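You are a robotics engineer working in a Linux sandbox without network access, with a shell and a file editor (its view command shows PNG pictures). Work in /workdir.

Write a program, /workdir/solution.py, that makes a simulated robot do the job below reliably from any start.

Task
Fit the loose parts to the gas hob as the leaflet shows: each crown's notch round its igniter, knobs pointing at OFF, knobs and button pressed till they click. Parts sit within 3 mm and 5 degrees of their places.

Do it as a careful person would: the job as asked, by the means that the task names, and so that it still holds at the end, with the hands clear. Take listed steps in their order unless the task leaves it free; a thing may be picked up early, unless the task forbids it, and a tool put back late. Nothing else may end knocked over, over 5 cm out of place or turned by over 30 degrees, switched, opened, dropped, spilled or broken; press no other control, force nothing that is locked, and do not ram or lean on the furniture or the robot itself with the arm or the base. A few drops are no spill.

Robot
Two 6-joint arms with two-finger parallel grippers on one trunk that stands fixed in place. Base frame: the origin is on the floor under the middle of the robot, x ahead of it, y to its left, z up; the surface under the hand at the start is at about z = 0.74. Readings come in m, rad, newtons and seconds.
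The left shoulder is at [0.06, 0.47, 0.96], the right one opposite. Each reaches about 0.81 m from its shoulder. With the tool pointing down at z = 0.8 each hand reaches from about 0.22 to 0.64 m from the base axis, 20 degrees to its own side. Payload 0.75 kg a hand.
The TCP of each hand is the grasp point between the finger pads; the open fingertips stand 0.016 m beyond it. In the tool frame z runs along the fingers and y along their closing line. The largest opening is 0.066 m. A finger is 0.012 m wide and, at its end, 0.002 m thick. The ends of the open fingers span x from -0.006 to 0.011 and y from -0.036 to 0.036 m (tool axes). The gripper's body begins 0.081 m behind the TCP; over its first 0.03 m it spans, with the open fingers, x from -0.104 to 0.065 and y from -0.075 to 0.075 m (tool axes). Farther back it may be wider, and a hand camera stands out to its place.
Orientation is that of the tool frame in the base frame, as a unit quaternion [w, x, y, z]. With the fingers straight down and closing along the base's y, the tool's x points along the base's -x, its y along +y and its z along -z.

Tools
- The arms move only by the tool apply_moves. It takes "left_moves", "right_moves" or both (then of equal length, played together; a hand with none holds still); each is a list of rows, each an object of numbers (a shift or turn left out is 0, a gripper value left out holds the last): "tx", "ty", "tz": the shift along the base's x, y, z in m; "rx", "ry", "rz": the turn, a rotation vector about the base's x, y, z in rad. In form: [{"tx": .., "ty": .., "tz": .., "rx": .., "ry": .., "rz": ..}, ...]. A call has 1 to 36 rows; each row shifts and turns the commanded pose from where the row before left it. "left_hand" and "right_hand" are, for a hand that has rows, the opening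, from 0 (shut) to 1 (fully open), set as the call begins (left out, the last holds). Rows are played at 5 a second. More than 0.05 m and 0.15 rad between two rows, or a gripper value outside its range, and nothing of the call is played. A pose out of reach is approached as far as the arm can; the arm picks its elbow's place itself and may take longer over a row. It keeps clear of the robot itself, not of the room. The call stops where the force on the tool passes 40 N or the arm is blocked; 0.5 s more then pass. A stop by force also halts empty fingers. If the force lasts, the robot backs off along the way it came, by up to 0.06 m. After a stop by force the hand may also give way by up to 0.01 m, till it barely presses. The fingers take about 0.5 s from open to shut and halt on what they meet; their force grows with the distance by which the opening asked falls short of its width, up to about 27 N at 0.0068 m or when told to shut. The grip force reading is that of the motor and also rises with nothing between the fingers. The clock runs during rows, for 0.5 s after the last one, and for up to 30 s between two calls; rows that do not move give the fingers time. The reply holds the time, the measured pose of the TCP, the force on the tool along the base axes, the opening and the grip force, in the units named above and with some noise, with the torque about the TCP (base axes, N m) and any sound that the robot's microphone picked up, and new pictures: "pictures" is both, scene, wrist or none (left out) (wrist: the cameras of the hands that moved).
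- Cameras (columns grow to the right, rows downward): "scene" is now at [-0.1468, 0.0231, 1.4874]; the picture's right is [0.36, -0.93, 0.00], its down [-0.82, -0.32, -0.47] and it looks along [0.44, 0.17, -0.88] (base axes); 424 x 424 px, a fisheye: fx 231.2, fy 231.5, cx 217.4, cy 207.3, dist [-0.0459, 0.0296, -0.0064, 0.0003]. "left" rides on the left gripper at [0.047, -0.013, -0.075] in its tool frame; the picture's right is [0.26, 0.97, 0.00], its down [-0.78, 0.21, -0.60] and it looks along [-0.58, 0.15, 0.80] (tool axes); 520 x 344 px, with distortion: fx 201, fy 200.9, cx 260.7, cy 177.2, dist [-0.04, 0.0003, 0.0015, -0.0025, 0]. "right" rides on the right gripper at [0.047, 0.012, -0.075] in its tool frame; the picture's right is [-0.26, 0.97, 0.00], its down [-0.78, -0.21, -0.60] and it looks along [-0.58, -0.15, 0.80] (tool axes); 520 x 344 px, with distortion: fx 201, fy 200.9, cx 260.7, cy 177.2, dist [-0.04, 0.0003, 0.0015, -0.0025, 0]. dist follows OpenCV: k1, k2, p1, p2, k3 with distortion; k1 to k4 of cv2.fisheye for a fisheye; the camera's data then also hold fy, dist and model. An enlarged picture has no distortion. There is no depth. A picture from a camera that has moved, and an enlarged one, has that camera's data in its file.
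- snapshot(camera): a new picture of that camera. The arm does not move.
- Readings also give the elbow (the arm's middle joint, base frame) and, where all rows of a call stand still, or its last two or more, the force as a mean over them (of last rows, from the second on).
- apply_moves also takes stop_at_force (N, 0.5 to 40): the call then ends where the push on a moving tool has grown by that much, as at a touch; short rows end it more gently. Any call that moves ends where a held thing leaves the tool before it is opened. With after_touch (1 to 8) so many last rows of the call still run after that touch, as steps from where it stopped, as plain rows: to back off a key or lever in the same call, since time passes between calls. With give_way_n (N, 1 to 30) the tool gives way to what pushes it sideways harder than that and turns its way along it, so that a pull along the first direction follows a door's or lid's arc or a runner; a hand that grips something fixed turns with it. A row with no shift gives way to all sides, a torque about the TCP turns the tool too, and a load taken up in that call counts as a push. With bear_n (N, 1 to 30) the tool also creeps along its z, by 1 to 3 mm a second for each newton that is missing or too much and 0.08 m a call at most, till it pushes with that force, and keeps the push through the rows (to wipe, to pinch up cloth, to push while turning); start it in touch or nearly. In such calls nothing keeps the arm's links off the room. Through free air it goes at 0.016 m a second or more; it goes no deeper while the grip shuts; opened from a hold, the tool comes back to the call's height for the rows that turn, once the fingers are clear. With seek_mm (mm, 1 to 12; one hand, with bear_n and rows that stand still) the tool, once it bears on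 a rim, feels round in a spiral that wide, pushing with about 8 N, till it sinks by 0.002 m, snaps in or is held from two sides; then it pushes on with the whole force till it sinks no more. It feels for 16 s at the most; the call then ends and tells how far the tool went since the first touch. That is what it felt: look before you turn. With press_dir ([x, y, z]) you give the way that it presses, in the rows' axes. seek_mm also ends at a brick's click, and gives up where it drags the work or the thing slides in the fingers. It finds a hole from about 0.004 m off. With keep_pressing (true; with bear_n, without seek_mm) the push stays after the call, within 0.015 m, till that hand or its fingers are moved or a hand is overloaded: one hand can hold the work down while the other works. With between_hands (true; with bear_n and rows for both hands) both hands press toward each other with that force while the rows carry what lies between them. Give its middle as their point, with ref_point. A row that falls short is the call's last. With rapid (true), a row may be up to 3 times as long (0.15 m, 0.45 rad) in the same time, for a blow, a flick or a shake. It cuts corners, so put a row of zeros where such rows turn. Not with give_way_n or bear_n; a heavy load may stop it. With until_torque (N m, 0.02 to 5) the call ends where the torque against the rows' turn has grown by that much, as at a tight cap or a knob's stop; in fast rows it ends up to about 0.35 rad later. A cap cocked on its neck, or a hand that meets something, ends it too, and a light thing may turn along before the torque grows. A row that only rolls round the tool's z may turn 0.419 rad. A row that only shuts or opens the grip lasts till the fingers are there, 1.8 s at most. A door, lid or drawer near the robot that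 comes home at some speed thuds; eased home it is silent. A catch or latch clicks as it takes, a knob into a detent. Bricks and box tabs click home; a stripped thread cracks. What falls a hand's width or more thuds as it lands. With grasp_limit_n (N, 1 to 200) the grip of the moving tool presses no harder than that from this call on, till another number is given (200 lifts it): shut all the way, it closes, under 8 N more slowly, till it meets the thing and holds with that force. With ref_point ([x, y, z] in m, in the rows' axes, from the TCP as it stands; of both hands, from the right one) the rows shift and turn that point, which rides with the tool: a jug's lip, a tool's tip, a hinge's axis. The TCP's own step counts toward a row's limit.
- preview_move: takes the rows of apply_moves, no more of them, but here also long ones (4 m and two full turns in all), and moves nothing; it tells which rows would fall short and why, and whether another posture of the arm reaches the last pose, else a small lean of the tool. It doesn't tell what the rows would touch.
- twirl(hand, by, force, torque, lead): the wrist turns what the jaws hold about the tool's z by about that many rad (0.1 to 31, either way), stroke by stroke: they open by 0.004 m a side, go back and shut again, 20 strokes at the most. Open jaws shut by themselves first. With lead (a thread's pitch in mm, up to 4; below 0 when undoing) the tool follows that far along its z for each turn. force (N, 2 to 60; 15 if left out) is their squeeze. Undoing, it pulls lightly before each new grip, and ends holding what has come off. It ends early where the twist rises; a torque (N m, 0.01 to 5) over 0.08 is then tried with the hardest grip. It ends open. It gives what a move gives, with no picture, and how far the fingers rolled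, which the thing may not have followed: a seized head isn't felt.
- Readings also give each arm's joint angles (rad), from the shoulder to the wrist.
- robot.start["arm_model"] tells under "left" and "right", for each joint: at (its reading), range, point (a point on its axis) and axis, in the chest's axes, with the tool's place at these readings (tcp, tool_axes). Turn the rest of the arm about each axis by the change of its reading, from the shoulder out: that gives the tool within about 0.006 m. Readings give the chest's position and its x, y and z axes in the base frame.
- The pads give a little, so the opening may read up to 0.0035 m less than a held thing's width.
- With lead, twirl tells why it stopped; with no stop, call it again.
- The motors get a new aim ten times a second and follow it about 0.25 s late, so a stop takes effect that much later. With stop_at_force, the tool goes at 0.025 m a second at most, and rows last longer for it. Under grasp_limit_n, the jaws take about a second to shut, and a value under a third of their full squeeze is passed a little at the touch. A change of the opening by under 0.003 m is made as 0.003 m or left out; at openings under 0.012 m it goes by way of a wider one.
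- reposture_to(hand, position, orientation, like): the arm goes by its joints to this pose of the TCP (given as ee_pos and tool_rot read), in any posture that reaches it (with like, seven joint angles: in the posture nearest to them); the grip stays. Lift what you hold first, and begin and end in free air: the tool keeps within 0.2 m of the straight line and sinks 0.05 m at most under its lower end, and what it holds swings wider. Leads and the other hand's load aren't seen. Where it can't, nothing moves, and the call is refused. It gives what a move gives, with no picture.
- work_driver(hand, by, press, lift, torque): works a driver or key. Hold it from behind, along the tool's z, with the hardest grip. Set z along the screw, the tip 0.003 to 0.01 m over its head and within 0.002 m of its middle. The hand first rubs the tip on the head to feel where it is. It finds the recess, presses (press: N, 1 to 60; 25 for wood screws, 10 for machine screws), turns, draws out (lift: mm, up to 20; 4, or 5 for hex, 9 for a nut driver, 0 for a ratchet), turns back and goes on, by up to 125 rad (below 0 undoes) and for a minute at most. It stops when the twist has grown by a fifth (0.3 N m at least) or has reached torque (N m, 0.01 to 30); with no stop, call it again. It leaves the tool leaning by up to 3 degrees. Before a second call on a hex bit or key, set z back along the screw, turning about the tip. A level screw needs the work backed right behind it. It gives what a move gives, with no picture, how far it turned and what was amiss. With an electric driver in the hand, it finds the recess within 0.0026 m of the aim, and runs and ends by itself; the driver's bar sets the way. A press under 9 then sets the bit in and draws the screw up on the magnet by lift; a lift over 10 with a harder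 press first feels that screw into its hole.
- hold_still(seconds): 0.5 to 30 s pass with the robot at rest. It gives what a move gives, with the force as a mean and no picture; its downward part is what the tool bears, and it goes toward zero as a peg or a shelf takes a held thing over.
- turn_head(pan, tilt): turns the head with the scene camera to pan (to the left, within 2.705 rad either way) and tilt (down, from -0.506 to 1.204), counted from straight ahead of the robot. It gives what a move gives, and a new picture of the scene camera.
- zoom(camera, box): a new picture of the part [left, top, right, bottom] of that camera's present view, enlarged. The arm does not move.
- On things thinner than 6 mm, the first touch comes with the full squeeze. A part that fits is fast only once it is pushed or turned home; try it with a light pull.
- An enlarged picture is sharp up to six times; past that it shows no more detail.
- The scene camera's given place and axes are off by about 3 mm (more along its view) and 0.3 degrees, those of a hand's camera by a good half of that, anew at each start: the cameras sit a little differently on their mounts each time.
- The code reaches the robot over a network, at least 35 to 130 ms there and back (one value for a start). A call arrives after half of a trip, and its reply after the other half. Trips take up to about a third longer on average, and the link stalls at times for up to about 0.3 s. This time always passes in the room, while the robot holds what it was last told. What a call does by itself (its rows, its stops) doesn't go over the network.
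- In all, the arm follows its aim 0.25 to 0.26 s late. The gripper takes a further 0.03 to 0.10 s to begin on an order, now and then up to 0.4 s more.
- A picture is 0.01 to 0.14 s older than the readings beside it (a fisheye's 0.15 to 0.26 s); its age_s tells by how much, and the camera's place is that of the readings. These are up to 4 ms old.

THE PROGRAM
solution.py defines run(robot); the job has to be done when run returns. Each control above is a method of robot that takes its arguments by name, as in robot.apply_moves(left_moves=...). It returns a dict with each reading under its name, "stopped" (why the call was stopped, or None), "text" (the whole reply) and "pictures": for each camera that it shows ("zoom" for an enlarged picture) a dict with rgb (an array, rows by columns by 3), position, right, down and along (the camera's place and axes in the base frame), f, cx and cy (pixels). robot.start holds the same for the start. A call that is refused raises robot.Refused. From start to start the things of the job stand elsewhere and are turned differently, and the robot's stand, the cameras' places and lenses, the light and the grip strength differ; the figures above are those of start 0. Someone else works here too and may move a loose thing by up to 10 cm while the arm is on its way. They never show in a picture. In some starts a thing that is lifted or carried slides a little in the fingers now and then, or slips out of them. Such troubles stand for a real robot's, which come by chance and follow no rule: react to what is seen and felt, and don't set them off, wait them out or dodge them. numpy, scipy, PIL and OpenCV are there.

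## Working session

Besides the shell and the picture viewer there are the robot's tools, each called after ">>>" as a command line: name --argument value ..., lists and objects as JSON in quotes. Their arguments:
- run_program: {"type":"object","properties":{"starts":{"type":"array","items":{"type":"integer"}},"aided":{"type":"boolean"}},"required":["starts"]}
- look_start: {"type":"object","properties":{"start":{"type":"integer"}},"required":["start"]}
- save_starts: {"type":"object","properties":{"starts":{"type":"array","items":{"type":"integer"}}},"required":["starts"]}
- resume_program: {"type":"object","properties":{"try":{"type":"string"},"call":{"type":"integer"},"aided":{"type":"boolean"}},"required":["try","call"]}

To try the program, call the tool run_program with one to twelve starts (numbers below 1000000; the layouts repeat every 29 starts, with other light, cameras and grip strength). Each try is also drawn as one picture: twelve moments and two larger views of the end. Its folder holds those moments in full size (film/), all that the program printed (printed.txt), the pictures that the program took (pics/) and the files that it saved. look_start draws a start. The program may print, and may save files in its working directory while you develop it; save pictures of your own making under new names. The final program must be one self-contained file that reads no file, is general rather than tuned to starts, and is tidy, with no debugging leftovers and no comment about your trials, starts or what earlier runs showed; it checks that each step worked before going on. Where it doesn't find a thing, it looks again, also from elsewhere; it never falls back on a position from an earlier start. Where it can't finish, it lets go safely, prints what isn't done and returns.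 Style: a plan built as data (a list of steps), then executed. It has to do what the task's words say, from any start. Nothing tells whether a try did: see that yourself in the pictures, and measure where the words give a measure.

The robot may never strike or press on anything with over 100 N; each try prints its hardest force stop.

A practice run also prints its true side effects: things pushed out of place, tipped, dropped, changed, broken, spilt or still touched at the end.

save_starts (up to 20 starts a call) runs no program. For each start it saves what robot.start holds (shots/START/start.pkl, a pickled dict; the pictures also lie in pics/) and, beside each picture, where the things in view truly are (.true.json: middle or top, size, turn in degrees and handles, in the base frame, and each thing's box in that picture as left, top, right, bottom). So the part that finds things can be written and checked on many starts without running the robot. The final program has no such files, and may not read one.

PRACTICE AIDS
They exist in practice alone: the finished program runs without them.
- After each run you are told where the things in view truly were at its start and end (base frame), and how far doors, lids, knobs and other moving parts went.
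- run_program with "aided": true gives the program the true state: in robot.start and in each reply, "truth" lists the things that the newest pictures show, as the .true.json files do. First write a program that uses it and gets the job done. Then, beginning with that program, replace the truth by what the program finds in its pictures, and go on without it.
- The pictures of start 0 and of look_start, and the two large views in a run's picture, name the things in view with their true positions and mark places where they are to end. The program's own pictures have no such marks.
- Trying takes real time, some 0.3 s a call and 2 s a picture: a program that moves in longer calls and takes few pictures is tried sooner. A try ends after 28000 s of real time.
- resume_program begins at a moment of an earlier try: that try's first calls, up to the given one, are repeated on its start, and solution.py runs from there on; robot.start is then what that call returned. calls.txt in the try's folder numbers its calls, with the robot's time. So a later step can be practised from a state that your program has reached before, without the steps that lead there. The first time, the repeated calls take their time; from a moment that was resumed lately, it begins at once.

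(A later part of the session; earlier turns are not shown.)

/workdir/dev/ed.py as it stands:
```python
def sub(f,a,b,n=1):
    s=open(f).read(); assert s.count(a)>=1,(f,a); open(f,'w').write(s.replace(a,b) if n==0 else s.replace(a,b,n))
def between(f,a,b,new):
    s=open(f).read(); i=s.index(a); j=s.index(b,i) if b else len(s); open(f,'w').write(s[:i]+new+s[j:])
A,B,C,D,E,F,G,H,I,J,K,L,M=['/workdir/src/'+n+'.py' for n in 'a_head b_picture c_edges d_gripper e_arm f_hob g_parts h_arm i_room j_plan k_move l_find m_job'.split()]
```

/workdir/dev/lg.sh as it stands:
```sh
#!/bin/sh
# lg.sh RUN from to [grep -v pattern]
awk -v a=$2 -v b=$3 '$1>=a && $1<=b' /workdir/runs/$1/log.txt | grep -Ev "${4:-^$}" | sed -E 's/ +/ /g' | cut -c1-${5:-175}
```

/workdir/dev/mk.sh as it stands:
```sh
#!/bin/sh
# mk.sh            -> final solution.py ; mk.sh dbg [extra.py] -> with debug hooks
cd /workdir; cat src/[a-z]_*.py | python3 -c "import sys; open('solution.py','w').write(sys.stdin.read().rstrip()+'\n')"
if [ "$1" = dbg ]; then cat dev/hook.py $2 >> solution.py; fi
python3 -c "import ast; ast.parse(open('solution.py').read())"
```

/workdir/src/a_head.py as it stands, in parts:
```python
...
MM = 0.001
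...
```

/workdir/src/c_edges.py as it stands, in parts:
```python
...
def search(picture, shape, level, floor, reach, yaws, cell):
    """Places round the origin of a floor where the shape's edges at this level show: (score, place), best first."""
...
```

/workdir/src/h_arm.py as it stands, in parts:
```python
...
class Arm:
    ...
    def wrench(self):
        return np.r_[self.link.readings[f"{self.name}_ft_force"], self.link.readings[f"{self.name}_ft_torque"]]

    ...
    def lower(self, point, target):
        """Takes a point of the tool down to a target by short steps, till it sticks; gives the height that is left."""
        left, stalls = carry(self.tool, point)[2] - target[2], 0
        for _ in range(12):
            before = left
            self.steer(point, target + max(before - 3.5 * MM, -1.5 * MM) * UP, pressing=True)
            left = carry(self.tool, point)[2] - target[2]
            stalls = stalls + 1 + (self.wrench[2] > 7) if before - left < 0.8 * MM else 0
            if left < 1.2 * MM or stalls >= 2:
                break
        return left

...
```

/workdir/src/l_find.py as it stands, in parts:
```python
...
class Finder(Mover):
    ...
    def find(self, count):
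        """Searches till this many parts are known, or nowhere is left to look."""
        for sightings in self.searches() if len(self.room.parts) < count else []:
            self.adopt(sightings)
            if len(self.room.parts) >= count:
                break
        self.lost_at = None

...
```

View /workdir/view/a.png

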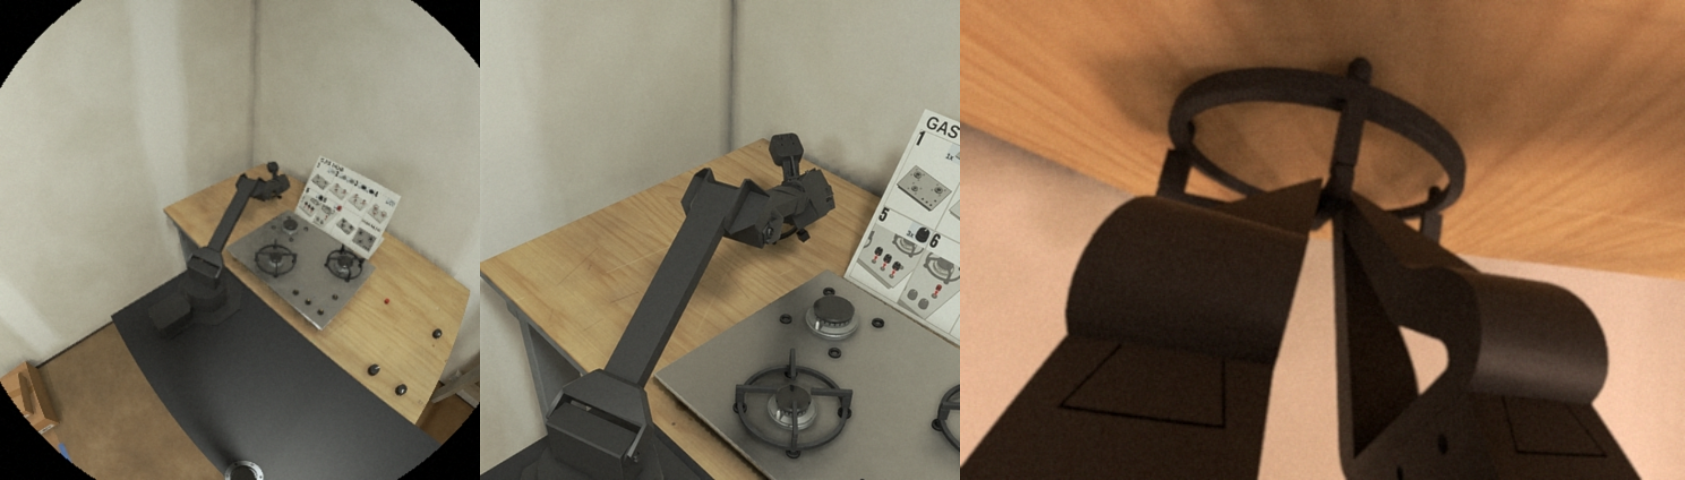

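```bash
cd /workdir; python3 - <<'E'
import glob,re
rows=[]
for f in sorted(glob.glob('runs/04[467]_start*/log.txt')+glob.glob('runs/03[5679]_start*/log.txt')):
    L=open(f).read().split('\n'); leg=''
    for i,l in enumerate(L):
        if ' LEG ' in l: leg=l
        if re.search(r'grip 0.0 -> ',l) and 'pan support' in leg:
            seq=[];j=i+1
            while j<len(L) and re.search(r' line |STOPPED',L[j]):
                m=re.search(r'line +\[(\S+) (\S+) (\S+) .*F \[(.*)\]',L[j]); seq.append('%s(%s)'%(m.group(3),m.group(4).split()[2]) if m else 'STOP'); j+=1
            if seq:
                q=[float(x) for x in leg[leg.rfind('[')+1:-1].split()]
                rows.append((q[1],q[2],f.split('/')[1],leg[leg.find('tilt'):leg.find(' q ')],' '.join(seq)))
rows.sort(reverse=True)
print(len(rows))
for r in rows[:24]: print(*r)
E
grep -n "def stands" -A5 src/i_room.py; grep -n "def posture_costs" -A22 src/i_room.py
```

```text
237
1.13 0.8 037_start98 tilt 47 -14.1(-11.) STOP STOP STOP
1.13 0.79 047_start156 tilt 47 -26.8(-20.) STOP -27.9(2.) -13.2(-11.)
1.13 0.79 046_start156 tilt 47 STOP -27.3(1.) -11.5(-11.)
1.12 0.82 044_start127 tilt 47 -18.5(-11.) STOP STOP STOP
1.1 0.8 035_start79 tilt 40 -12.0(-10.)
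1.08 0.82 037_start108 tilt 40 -13.0(-10.)
1.01 0.88 047_start152 tilt 24 -14.4(-10.)
1.0 0.89 037_start105 tilt 24 -12.2(-10.)
1.0 0.89 036_start95 tilt 20 -11.9(-10.)
0.99 0.96 039_start115 tilt 30 -13.8(-10.)
0.99 0.95 036_start86 tilt 30 -13.3(-11.)
0.99 0.92 044_start131 tilt 24 -10.4(-11.)
0.99 0.92 036_start97 tilt 20 STOP
0.99 0.91 035_start76 tilt 24 -16.3(-11.)
0.98 0.93 044_start126 tilt 20 -11.7(-11.)
0.98 0.92 046_start153 tilt 20 -11.1(-11.)
0.98 0.92 044_start124 tilt 20 -13.3(-10.)
0.97 1.01 037_start99 tilt 30 -9.4(-10.)
0.97 0.96 037_start102 tilt 24 -8.4(-11.)
0.96 1.0 044_start128 tilt 30 -11.1(-11.)
0.96 0.97 036_start97 tilt 20 -11.2(-10.)
0.95 0.96 035_start83 tilt 16 -12.8(-10.)
0.94 0.98 044_start127 tilt 16 -11.3(-11.)
0.94 0.98 039_start121 tilt 16 -8.8(-10.)
68:    def stands(self, place):
69-        """Whether a part at this place stands flat on the table or on the bare plate."""
70-        level = lean(place) < 4 * DEG and abs(place[2, 3] - self.floor(place[:3, 3])) < 4.5 * MM
71-        return level and self.is_off_seats(place)
72-
73-    def way_out(self, part):
151:def posture_costs(arm, tools):
152-    """How awkward these tool poses are for an arm; infinite where it can't take them."""
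153-    joints, reach = arm.joints_for(tools.reshape(-1, 4, 4))
154-    limits = arm.kinematics.limits
155-    spare = (np.minimum(joints - limits[:, 0], limits[:, 1] - joints) + SAG_MARGIN).min(axis=1)
156-    spare = np.minimum(spare, np.minimum(joints[:, 4] - 0.15, 2.1 - np.abs(joints[:, 3])))
157-    cost = 4 * np.exp(-np.maximum(reach, 0) / 0.02) + np.exp(-np.maximum(spare, 0) / 0.2)
158-    cost += 0.1 * joints[:, 3] ** 2 + 0.02 * joints[:, 5] ** 2
159-    return np.where((reach > 0.004) & (spare > 0.12), cost, np.inf).reshape(tools.shape[:-2])
160-
161-
162-def hand_costs(arm, tools, terrain, opening):
163-    """The cost of working at these tool poses: the posture, the slant and the want of room."""
164-    raised = tools.copy()
165-    raised[..., 2, 3] += 0.035
166-    cost = np.maximum(posture_costs(arm, tools), posture_costs(arm, raised) - 0.5) + 2 * (1 - tools[..., 2, 2] ** 2)
167-    within = np.isfinite(cost)
168-    points, grades = hand_points(opening)
169-    tight = terrain.depths(tools[within], points, grades).max(axis=-1)
170-    crowded = np.clip(terrain.depths(tools[within], points, grades + 1) / 0.01, 0, 1).sum(axis=-1)
171-    cost[within] += np.where(tight > 0, 6 + tight / MM, 0) + 0.06 * crowded
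172-    return cost
173-
```

```bash
cd /workdir; python3 - <<'E'
exec(open('dev/ed.py').read())
sub('src/h_arm.py',"            if left < 1.2 * MM or stalls >= 2:\n","            if left < 1.2 * MM or stalls >= 2 or self.wrench[2] > 18:\n",1)
E
diff -r src src_bak9; grep -E "STEP|push|SEEK|TROUBLE|STOPPED|ACT" runs/046_start154/log.txt | sed -E 's/ +/ /g' | cut -c1-110; grep -E "fit .* hob" runs/046_start154/log.txt | sed -E 's/ +/ /g' | awk '{gsub(/[][]/,""); printf "%s:%s,%s,%s  ", $1,$7,$8,$12} END{print ""}'
```

```text
diff -r src/h_arm.py src_bak9/h_arm.py
236c236
<             if left < 1.2 * MM or stalls >= 2 or self.wrench[2] > 18:
---
>             if left < 1.2 * MM or stalls >= 2:
 32 ACT find
 32 STEP rear left crown
 65 STEP front crown
 102 STEP rear right crown
 198 STEP rear left crown
 201 STEP rear left cap
 263 STEP rear left crown
 266 STEP front crown
 269 STEP front cap
 332 STEP front crown
 335 STEP rear right crown
 338 STEP rear right cap
 383 STOPPED apply_moves stopped in row 1 (left hand): the held thing left the tool; the commanded pose is now
 383 TROUBLE the part slipped out of the fingers
 384 TROUBLE the medium cap isn't where it was
 384 ACT find
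 427 STEP rear right crown
 430 STEP rear right pan support
 468 STEP front pan support
 501 STEP rear left pan support
 535 STEP left knob
 573 ACT press_home
 592 STEP middle knob
 626 STOPPED apply_moves stopped in row 3 (left hand): it sank and bears again, or is held from two sides; the
 626 SEEK [-0.4 1.1 -10.1 0.2 0.5 -0.2] [-1. 2. 1.]
 634 ACT press_home
 647 push 10 [-0.0 0.0 -0.0 0.0 0.0 -0.1] [-2. 2. 16.]
 648 push 15 [-0.2 0.5 -0.9 0.1 0.2 0.1] [ 0. 1. 23.]
 652 STEP right knob
 704 STOPPED apply_moves stopped in row 3 (left hand): it sank and bears again, or is held from two sides; the
 704 SEEK [-0.2 0.2 -9.6 -0.2 0.0 -0.1] [ 0. -1. 3.]
 712 ACT press_home
 726 push 10 [0.6 -0.7 -0.7 -0.4 -0.2 -0.1] [ 0. -1. 17.]
 730 STEP spark button
 795 ACT press_home
 808 push 10 [0.1 0.2 -0.2 0.0 0.0 -0.1] [-0. -0. 15.]
 809 push 15 [-0.4 0.1 -1.1 -0.1 0.0 0.2] [ 2. -1. 21.]
 813 STEP rear left crown
 816 STEP front crown
 819 STEP rear right crown
 822 STEP rear left cap
 825 STEP front cap
 828 STEP rear right cap
 831 STEP rear right pan support
 834 STEP front pan support
 837 STEP rear left pan support
 840 STEP left knob
 843 STEP middle knob
 846 STEP right knob
 849 STEP spark button
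4:-3.7,-2.7,0.3  21:-9.0,4.9,2.1  23:-2.1,1.2,0.2  25:0.0,-1.2,0.2  28:2.3,-10.4,2.9  30:-0.5,0.2,0.1  32:1.4,0.1,0.1  47:-0.6,0.2,0.0  51:-0.3,0.0,0.1  59:0.0,-0.0,0.1  65:0.5,0.8,0.0  82:0.7,-0.1,0.0  87:-0.1,-0.2,-0.0  96:-0.1,0.2,0.0  102:-0.4,0.5,-0.0  125:-1.4,-2.0,0.2  157:0.1,-0.3,0.0  178:0.3,-1.6,-0.2  182:0.0,-0.7,-0.2  192:0.4,-0.4,-0.1  198:0.0,-0.6,-0.0  201:-0.1,0.6,-0.2  245:-1.4,-0.8,-0.3  249:-0.5,-0.4,-0.0  257:-0.2,0.1,-0.1  263:0.2,0.2,-0.1  266:-0.1,0.0,-0.0  269:-0.5,-0.0,-0.1  316:0.0,-0.5,-0.2  320:-0.2,-0.3,-0.1  326:-0.0,-0.1,-0.0  332:-0.3,-0.2,-0.1  335:0.1,0.2,-0.0  338:-0.2,-1.3,0.0  407:0.4,-1.6,-0.1  411:0.0,-0.3,-0.0  421:0.2,-0.2,-0.0  427:-0.1,-0.4,0.0  430:-0.1,-0.1,-0.0  448:0.4,-1.1,-0.2  452:0.4,-0.6,-0.1  462:-0.4,-0.3,-0.0  468:-0.0,-0.6,0.0  485:0.4,-0.2,-0.1  490:-0.3,-0.7,-0.0  495:-0.1,0.1,-0.0  501:0.5,0.3,-0.1  520:-0.6,-0.7,-0.1  524:-0.5,0.0,-0.1  529:-0.4,-0.5,0.0  535:0.0,0.3,-0.1  555:0.1,-0.3,-0.0  558:-0.5,-0.3,-0.0  567:0.0,0.0,-0.1  573:-0.7,-0.1,-0.0  576:0.2,-0.5,0.0  580:0.0,-0.3,-0.0  592:-0.6,0.2,-0.0  613:-0.2,-2.3,-0.1  618:-0.1,-0.3,0.0  628:-0.1,-0.4,-0.1  634:-0.5,0.2,0.0  637:0.4,-0.1,-0.0  640:-0.2,-0.3,-0.1  652:-0.6,0.5,0.0  693:0.2,-0.4,0.1  697:-0.1,-0.2,-0.1  706:-0.0,-0.3,-0.0  712:-0.5,-0.0,-0.1  715:0.2,-0.2,0.0  719:0.3,-0.2,-0.0  730:-0.7,0.1,-0.1  776:-0.1,-0.3,0.0  780:0.0,-0.0,-0.1  789:0.2,-0.3,-0.1  795:-0.7,0.4,0.1  798:0.2,-0.4,0.0  802:-0.2,-0.4,-0.1  813:-0.3,0.2,-0.0  816:0.3,-0.2,-0.1  819:-0.5,0.1,-0.0  822:-0.0,-0.8,-0.0  825:-0.1,0.0,-0.2  828:-0.5,0.3,-0.0  831:-0.2,-0.4,-0.0  834:0.3,-0.2,0.1  837:-0.3,0.5,-0.1  840:0.4,0.2,-0.1  843:-0.8,0.0,0.0  846:-0.1,-0.2,0.0  849:-0.2,-0.0,-0.0  852:-0.1,0.0,-0.0  
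```

```bash
cd /workdir; cat > solution.py <<'E'
def run(robot):
    r = robot.turn_head(pan=0.3, tilt=1.0)
    t = r.get("truth")
    if isinstance(t, dict): t = t.get('things', [x for v in t.values() if isinstance(v, list) for x in v])
    for x in t:
        if x['name'] == 'gas hob': print(x['centre'], x['yaw'])
E
sh dev/lg.sh 046_start154 102 182 'fit |steer' 150
```

```text
 102 MEASURE small crown True True at [-87.6 59.7 800.5] yaw -179.9 tilt 0.0
 102 CHECK front crown ok [-0.3 0.3 0.9 0.0 0.1] 
 102 END front crown True 363s
 102 STEP rear right crown
 103 cross left [0.509 0.074 0.842] miss [1.0 -0.4 -4.8 2.3 1.0 -0.2]
 104 MEASURE medium crown True False at [89.3 -320.4 751.5] yaw -94.7 tilt 0.0
 106 cross left [0.488 0.025 0.842] miss [-0.0 -0.3 -10.6 2.2 0.0 0.4]
 107 MEASURE medium crown True False at [90.0 -322.6 751.5] yaw -94.7 tilt 0.0
 108 cross left [0.511 0.069 0.845] miss [-3.0 -1.5 -14.3 2.2 0.8 0.1]
 109 MEASURE medium crown True False at [90.4 -319.5 751.5] yaw -94.7 tilt 0.0
 109 LEG left medium crown from [90.4 -319.5 -45.5 -0.0 -0.0 -94.4] to [-3.5 -140.0 0.0 -0.0 -0.0 -165.0] relay cost 3.4 tilt 24 q [ 0.72 1. 0.97 0.13
 110 cross left [0.517 0.05 0.831] miss [-0.4 0.8 -0.6 -0.2 0.2 0.5]
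 111 MEASURE medium crown True False at [90.5 -319.7 751.5] yaw -94.7 tilt 0.0
 112 settle True [-1.6 0.2 -1.2 -0.1 0.4 -0.1] F [-12. 11. 2.] n 1
 113 MEASURE medium crown True False at [90.2 -319.8 751.5] yaw -94.7 tilt 0.0
 114 settle True [0.7 -0.3 0.8 -0.1 -0.2 -0.2] F [-4. 4. 2.] n 1
 121 grip 0.0 -> 57.0 [-0.3 0.6 -0.9 0.2 -0.1 -0.1]
 122 line [-0.6 0.7 -5.7 0.6 0.7 0.0] F [ 8. -7. -7.] n 1
 123 cross left [0.436 0.215 0.851] miss [3.0 -2.2 9.9 -1.3 2.8 0.0]
 125 HELD medium crown slid [0.8 0.3 0.3 -0.1 -0.5 -0.0] at [-0.0 -142.2 843.6] yaw -165.4 tilt 3.3
 129 settle True [0.1 -0.7 0.1 -0.1 -0.0 -0.0] F [12. -6. -6.] n 4
 134 line [0.3 -0.0 0.1 -0.1 0.1 0.3] F [-0. 1. 2.] n 1
 135 grip 66.0 -> 65.9 [0.0 -0.0 -0.1 0.1 -0.1 0.2]
 136 line [-0.8 0.2 -0.6 -0.0 -0.2 -0.2] F [ 0. -1. -6.] n 1
 137 cross left [0.455 0.237 0.892] miss [1.4 -1.8 2.1 1.8 1.9 -1.3]
 138 MEASURE medium crown True False at [-6.2 -140.1 797.0] yaw -165.3 tilt 0.0
 139 cross left [0.453 0.216 0.896] miss [0.2 0.0 -7.9 0.2 1.4 0.1]
 140 MEASURE medium crown True False at [-5.3 -140.2 797.0] yaw -165.3 tilt 0.0
 141 cross left [0.431 0.183 0.892] miss [-0.8 -0.8 -2.1 -0.4 1.9 -0.2]
 142 MEASURE medium crown True False at [-4.6 -142.2 797.0] yaw -165.3 tilt 0.0
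 142 LEG left medium crown from [-4.6 -142.2 0.0 -0.0 -0.0 -165.0] to [-3.5 -140.0 0.0 0.0 0.0 180.0] relay cost 1.9 tilt 0 q [0.59 0.56 1.6 0.05 0.97
 143 cross left [0.438 0.209 0.88 ] miss [2.0 1.8 1.0 1.8 0.4 0.6]
 144 MEASURE medium crown True True at [-5.4 -140.6 797.0] yaw -164.3 tilt 0.0
 145 settle True [-0.7 0.7 2.7 0.3 -0.0 0.1] F [ 1. -1. 4.] n 1
 146 MEASURE medium crown True True at [-6.0 -140.5 797.0] yaw -164.4 tilt 0.0
 147 settle True [-1.4 0.4 -1.1 -0.1 -0.2 -0.1] F [-1. 0. 3.] n 1
 153 grip 0.0 -> 57.0 [-0.4 0.4 -0.6 0.0 0.1 -0.0]
 154 line [-0.6 0.1 -2.5 0.1 0.3 -0.1] F [ 2. -1. -8.] n 1
 155 cross left [0.438 0.211 0.853] miss [0.7 -1.5 1.8 -0.5 -0.1 -0.4]
 157 HELD medium crown slid [-0.0 0.2 -0.1 0.1 -0.2 0.0] at [-2.5 -141.6 836.1] yaw 179.3 tilt 0.7
 158 settle True [-0.8 1.2 0.8 -0.4 -0.0 -0.0] F [ 2. -0. 4.] n 1
 162 line [0.1 -0.0 -0.0 0.0 0.0 0.0] F [-4. 3. 5.] n 1
 163 grip 66.0 -> 65.9 [0.0 1.4 -1.6 0.5 -0.1 0.1]
 164 line [0.1 -1.0 -2.3 -0.1 0.5 0.1] F [ 1. -1. -6.] n 1
 164 LEG left medium crown from [-3.5 -140.0 0.0 0.0 0.0 180.0] to [88.0 -135.0 2.6 -0.0 -0.0 -179.7] final cost 0.3 tilt 8 q [0.59 0.49 1.74 0.03 0.7
 165 cross left [0.432 0.216 0.88 ] miss [4.4 -2.5 5.9 -0.0 -0.6 0.3]
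 166 MEASURE medium crown True True at [-0.8 -141.6 797.0] yaw -179.9 tilt 0.0
 169 settle True [0.9 0.6 -0.6 0.1 0.0 -0.3] F [-0. -0. -5.] n 3
 170 MEASURE medium crown True True at [-1.3 -141.6 797.0] yaw -179.9 tilt 0.0
 171 settle True [0.1 -1.1 1.6 -0.3 0.0 -0.2] F [-2. 2. 2.] n 1
 174 grip 0.0 -> 54.8 [-0.1 -0.5 -0.7 -0.1 -0.3 0.2]
 175 line [-0.9 0.9 -3.2 0.4 0.6 0.2] F [ 1. -0. -7.] n 1
 176 cross left [0.529 0.218 0.864] miss [1.3 -0.8 -1.1 -0.3 0.1 -0.2]
 178 HELD medium crown slid [-0.4 0.3 -0.0 -0.2 -0.2 -0.2] at [90.3 -135.3 844.5] yaw -180.0 tilt 0.2
 180 settle True [0.9 0.4 -1.3 -0.0 0.1 -0.1] F [13. -7. -4.] n 2
 182 HELD medium crown slid [0.0 -0.1 -0.0 0.1 0.1 0.0] at [89.1 -134.3 819.2] yaw 179.9 tilt 0.3
```

>>> resume_program --try "046_start154" --call 198 --aided true

```text
start 154: the program ran to its end; ended at 308 s after 1 calls; force stops 0; side effects: none; picture: runs/049_start154/film.png
truly, at the start (base frame, m): medium burner crown middle [0.532, 0.031, 0.751], turned -5.0 degrees; medium burner cap middle [0.286, -0.206, 0.746], turned -32.0 degrees; pan support middle [0.348, 0.725, 0.763], turned -88.0 degrees; medium burner crown middle [0.299, 0.055, 0.751], turned 178.0 degrees; medium burner cap middle [0.549, -0.209, 0.746], turned 112.0 degrees; pan support middle [0.561, 0.704, 0.763], turned -84.0 degrees; small burner crown middle [0.43, 0.023, 0.751], turned -97.0 degrees; small burner cap middle [0.457, -0.066, 0.746], turned -170.0 degrees; pan support middle [0.483, 0.9, 0.763], turned -88.0 degrees; hob knob middle [0.267, -0.041, 0.752], turned -98.0 degrees; hob knob middle [0.326, -0.045, 0.752], turned 94.0 degrees; hob knob middle [0.396, -0.176, 0.752], turned -111.0 degrees; spark button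 cap middle [0.607, -0.071, 0.748], turned -56.0 degrees; gas hob middle [0.44, 0.35, 0.773], turned -90.0 degrees; gas hob leaflet middle [0.782, 0.251, 0.873], turned -85.0 degrees
truly, at the end (base frame, m): medium burner crown middle [0.527, 0.214, 0.798], turned -90.0 degrees; medium burner cap middle [0.286, -0.206, 0.746], turned -32.0 degrees; pan support middle [0.348, 0.725, 0.763], turned -88.0 degrees; medium burner crown middle [0.528, 0.494, 0.798], turned -91.0 degrees; medium burner cap middle [0.549, -0.209, 0.746], turned 112.0 degrees; pan support middle [0.561, 0.704, 0.763], turned -84.0 degrees; small burner crown middle [0.353, 0.409, 0.798], turned -90.0 degrees; small burner cap middle [0.457, -0.066, 0.746], turned -170.0 degrees; pan support middle [0.483, 0.9, 0.763], turned -88.0 degrees; hob knob middle [0.267, -0.041, 0.752], turned -98.0 degrees; hob knob middle [0.326, -0.045, 0.752], turned 94.0 degrees; hob knob middle [0.396, -0.176, 0.752], turned -111.0 degrees; spark button cap middle [0.607, -0.071, 0.748], turned -56.0 degrees; gas hob middle [0.44, 0.349, 0.773], turned -90.0 degrees; gas hob leaflet middle [0.782, 0.251, 0.873], turned -85.0 degrees
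[0.44, 0.349, 0.773] -90.0
```

```bash
cd /workdir; sh dev/mk.sh; wc -l solution.py; ls; awk 'length>120' solution.py | wc -l; grep -nE "open\(|pickle|print\(|truth|LOG|import " solution.py; python3 -m pyflakes solution.py 2>&1 | head; grep -nEi "start [0-9]|trial|earlier run|debug|TODO" solution.py; sed -n 1,30p solution.py; cat src/j_plan.py
```

```text
2343 solution.py
dev
pics
runs
shots
solution.py
src
src_bak1
src_bak2
src_bak3
src_bak4
src_bak5
src_bak6
src_bak7
src_bak8
src_bak9
start0
tools
view
0
8:import itertools
9:import re
10:from dataclasses import dataclass, field
11:from functools import cached_property
13:import cv2
14:import numpy as np
15:from scipy import ndimage
16:from scipy.spatial.transform import Rotation
2330:                print(f"While withdrawing: {trouble}")
2339:        print(f"Stopped: {trouble}")
2343:            print(f"Not done: {step.name} ({job.troubles[step]})")
python3.13: No module named pyflakes
"""Fits the loose parts of a gas hob in the order of its leaflet.

Every part and the hob itself are known as edge models. The head camera finds
them roughly; the hand cameras fit the models closely, which also tells how
far each hand truly lies from its readings. The job is a list of steps (see
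PLAN); each step is done, checked in a picture and repeated if need be.
"""
import itertools
import re
from dataclasses import dataclass, field
from functools import cached_property

import cv2
import numpy as np
from scipy import ndimage
from scipy.spatial.transform import Rotation

MM = 0.001
DEG = np.pi / 180
UP = np.array([0.0, 0.0, 1.0])


class Trouble(Exception):
    """Something didn't go as planned; the step is taken up again from what can be seen."""


SETBACKS = (Trouble, ValueError)      # a useless picture may also make a fit break down


# ------------------------------------------------------------------ poses
# --------------------------------------------------------------- the plan

@dataclass(frozen=True, eq=False)
class Step:
    name: str
    kind: Kind
    seat: np.ndarray          # in the hob's frame
    depth: float              # how far above its seat the part begins to go in
    entry: float              # from how far above it the part goes straight down
    play: float               # how far aside it may seem to lie
    after: str = None         # the step whose part this one covers

    def offset(self, room, part):
        """A part's shift from the seat, its tilt and its turn."""
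        place = inverse(room.hob @ self.seat) @ part.place
        return place[:3, 3], lean(place), wrap(heading(place), self.kind.period) if self.kind.period else 0.0

    def is_near(self, room, part):
        return part.kind is self.kind and norm(self.offset(room, part)[0]) < 15 * MM

    def covers(self, room):
        """The parts that have been put over this step's own."""
        return [part for part in room.parts
                if part.step and part.step.after == self.name and part.step.is_near(room, part)]


# Of each sort, the seat farthest from the loose parts comes first, so that nothing is carried over a fitted part.
# The igniters stand toward the front of their burners; the OFF marks lie behind the spindles.
CROWN_STEPS = [Step(f"{b.name} crown", CROWNS[b.size], pose(b.centre + mm(0, 0, 2.6), about_z(np.pi)), *mm(5, 21, 2.6))
               for b in BURNERS]
CAP_STEPS = [Step(f"{b.name} cap", CAPS[b.size], pose(b.centre + mm(0, 0, 18)), *mm(6, 15, 2.6), f"{b.name} crown")
             for b in BURNERS]
LATER_STEPS = [
    *(Step(f"{b.name} pan support", SUPPORT, pose(b.centre + mm(0, 0, 2.5), about_z(np.pi / 4)), *mm(3.3, 25, 3.5),
           f"{b.name} cap") for b in reversed(BURNERS)),
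    *(Step(f"{name} knob", KNOB, pose(centre + mm(0, 0, 3.3)), *mm(10.5, 20, 3.5))
      for name, centre in SPINDLES.items()),
    Step("spark button", BUTTON, pose(SPARK_STEM + mm(0, 0, 3.7)), *mm(7.5, 17, 3.5)),
]
STEPS = CROWN_STEPS + CAP_STEPS + LATER_STEPS
KINDS = list(dict.fromkeys(step.kind for step in STEPS))

# A step that comes again is checked, and put right if need be. A jolt may turn a bare
# crown, so each is checked before and after its cap goes on; in the end all steps are.
PLAN = [
    *CROWN_STEPS,
    *(step for crown, cap in zip(CROWN_STEPS, CAP_STEPS) for step in (crown, cap, crown)),
    *LATER_STEPS,
    *STEPS,
]
```

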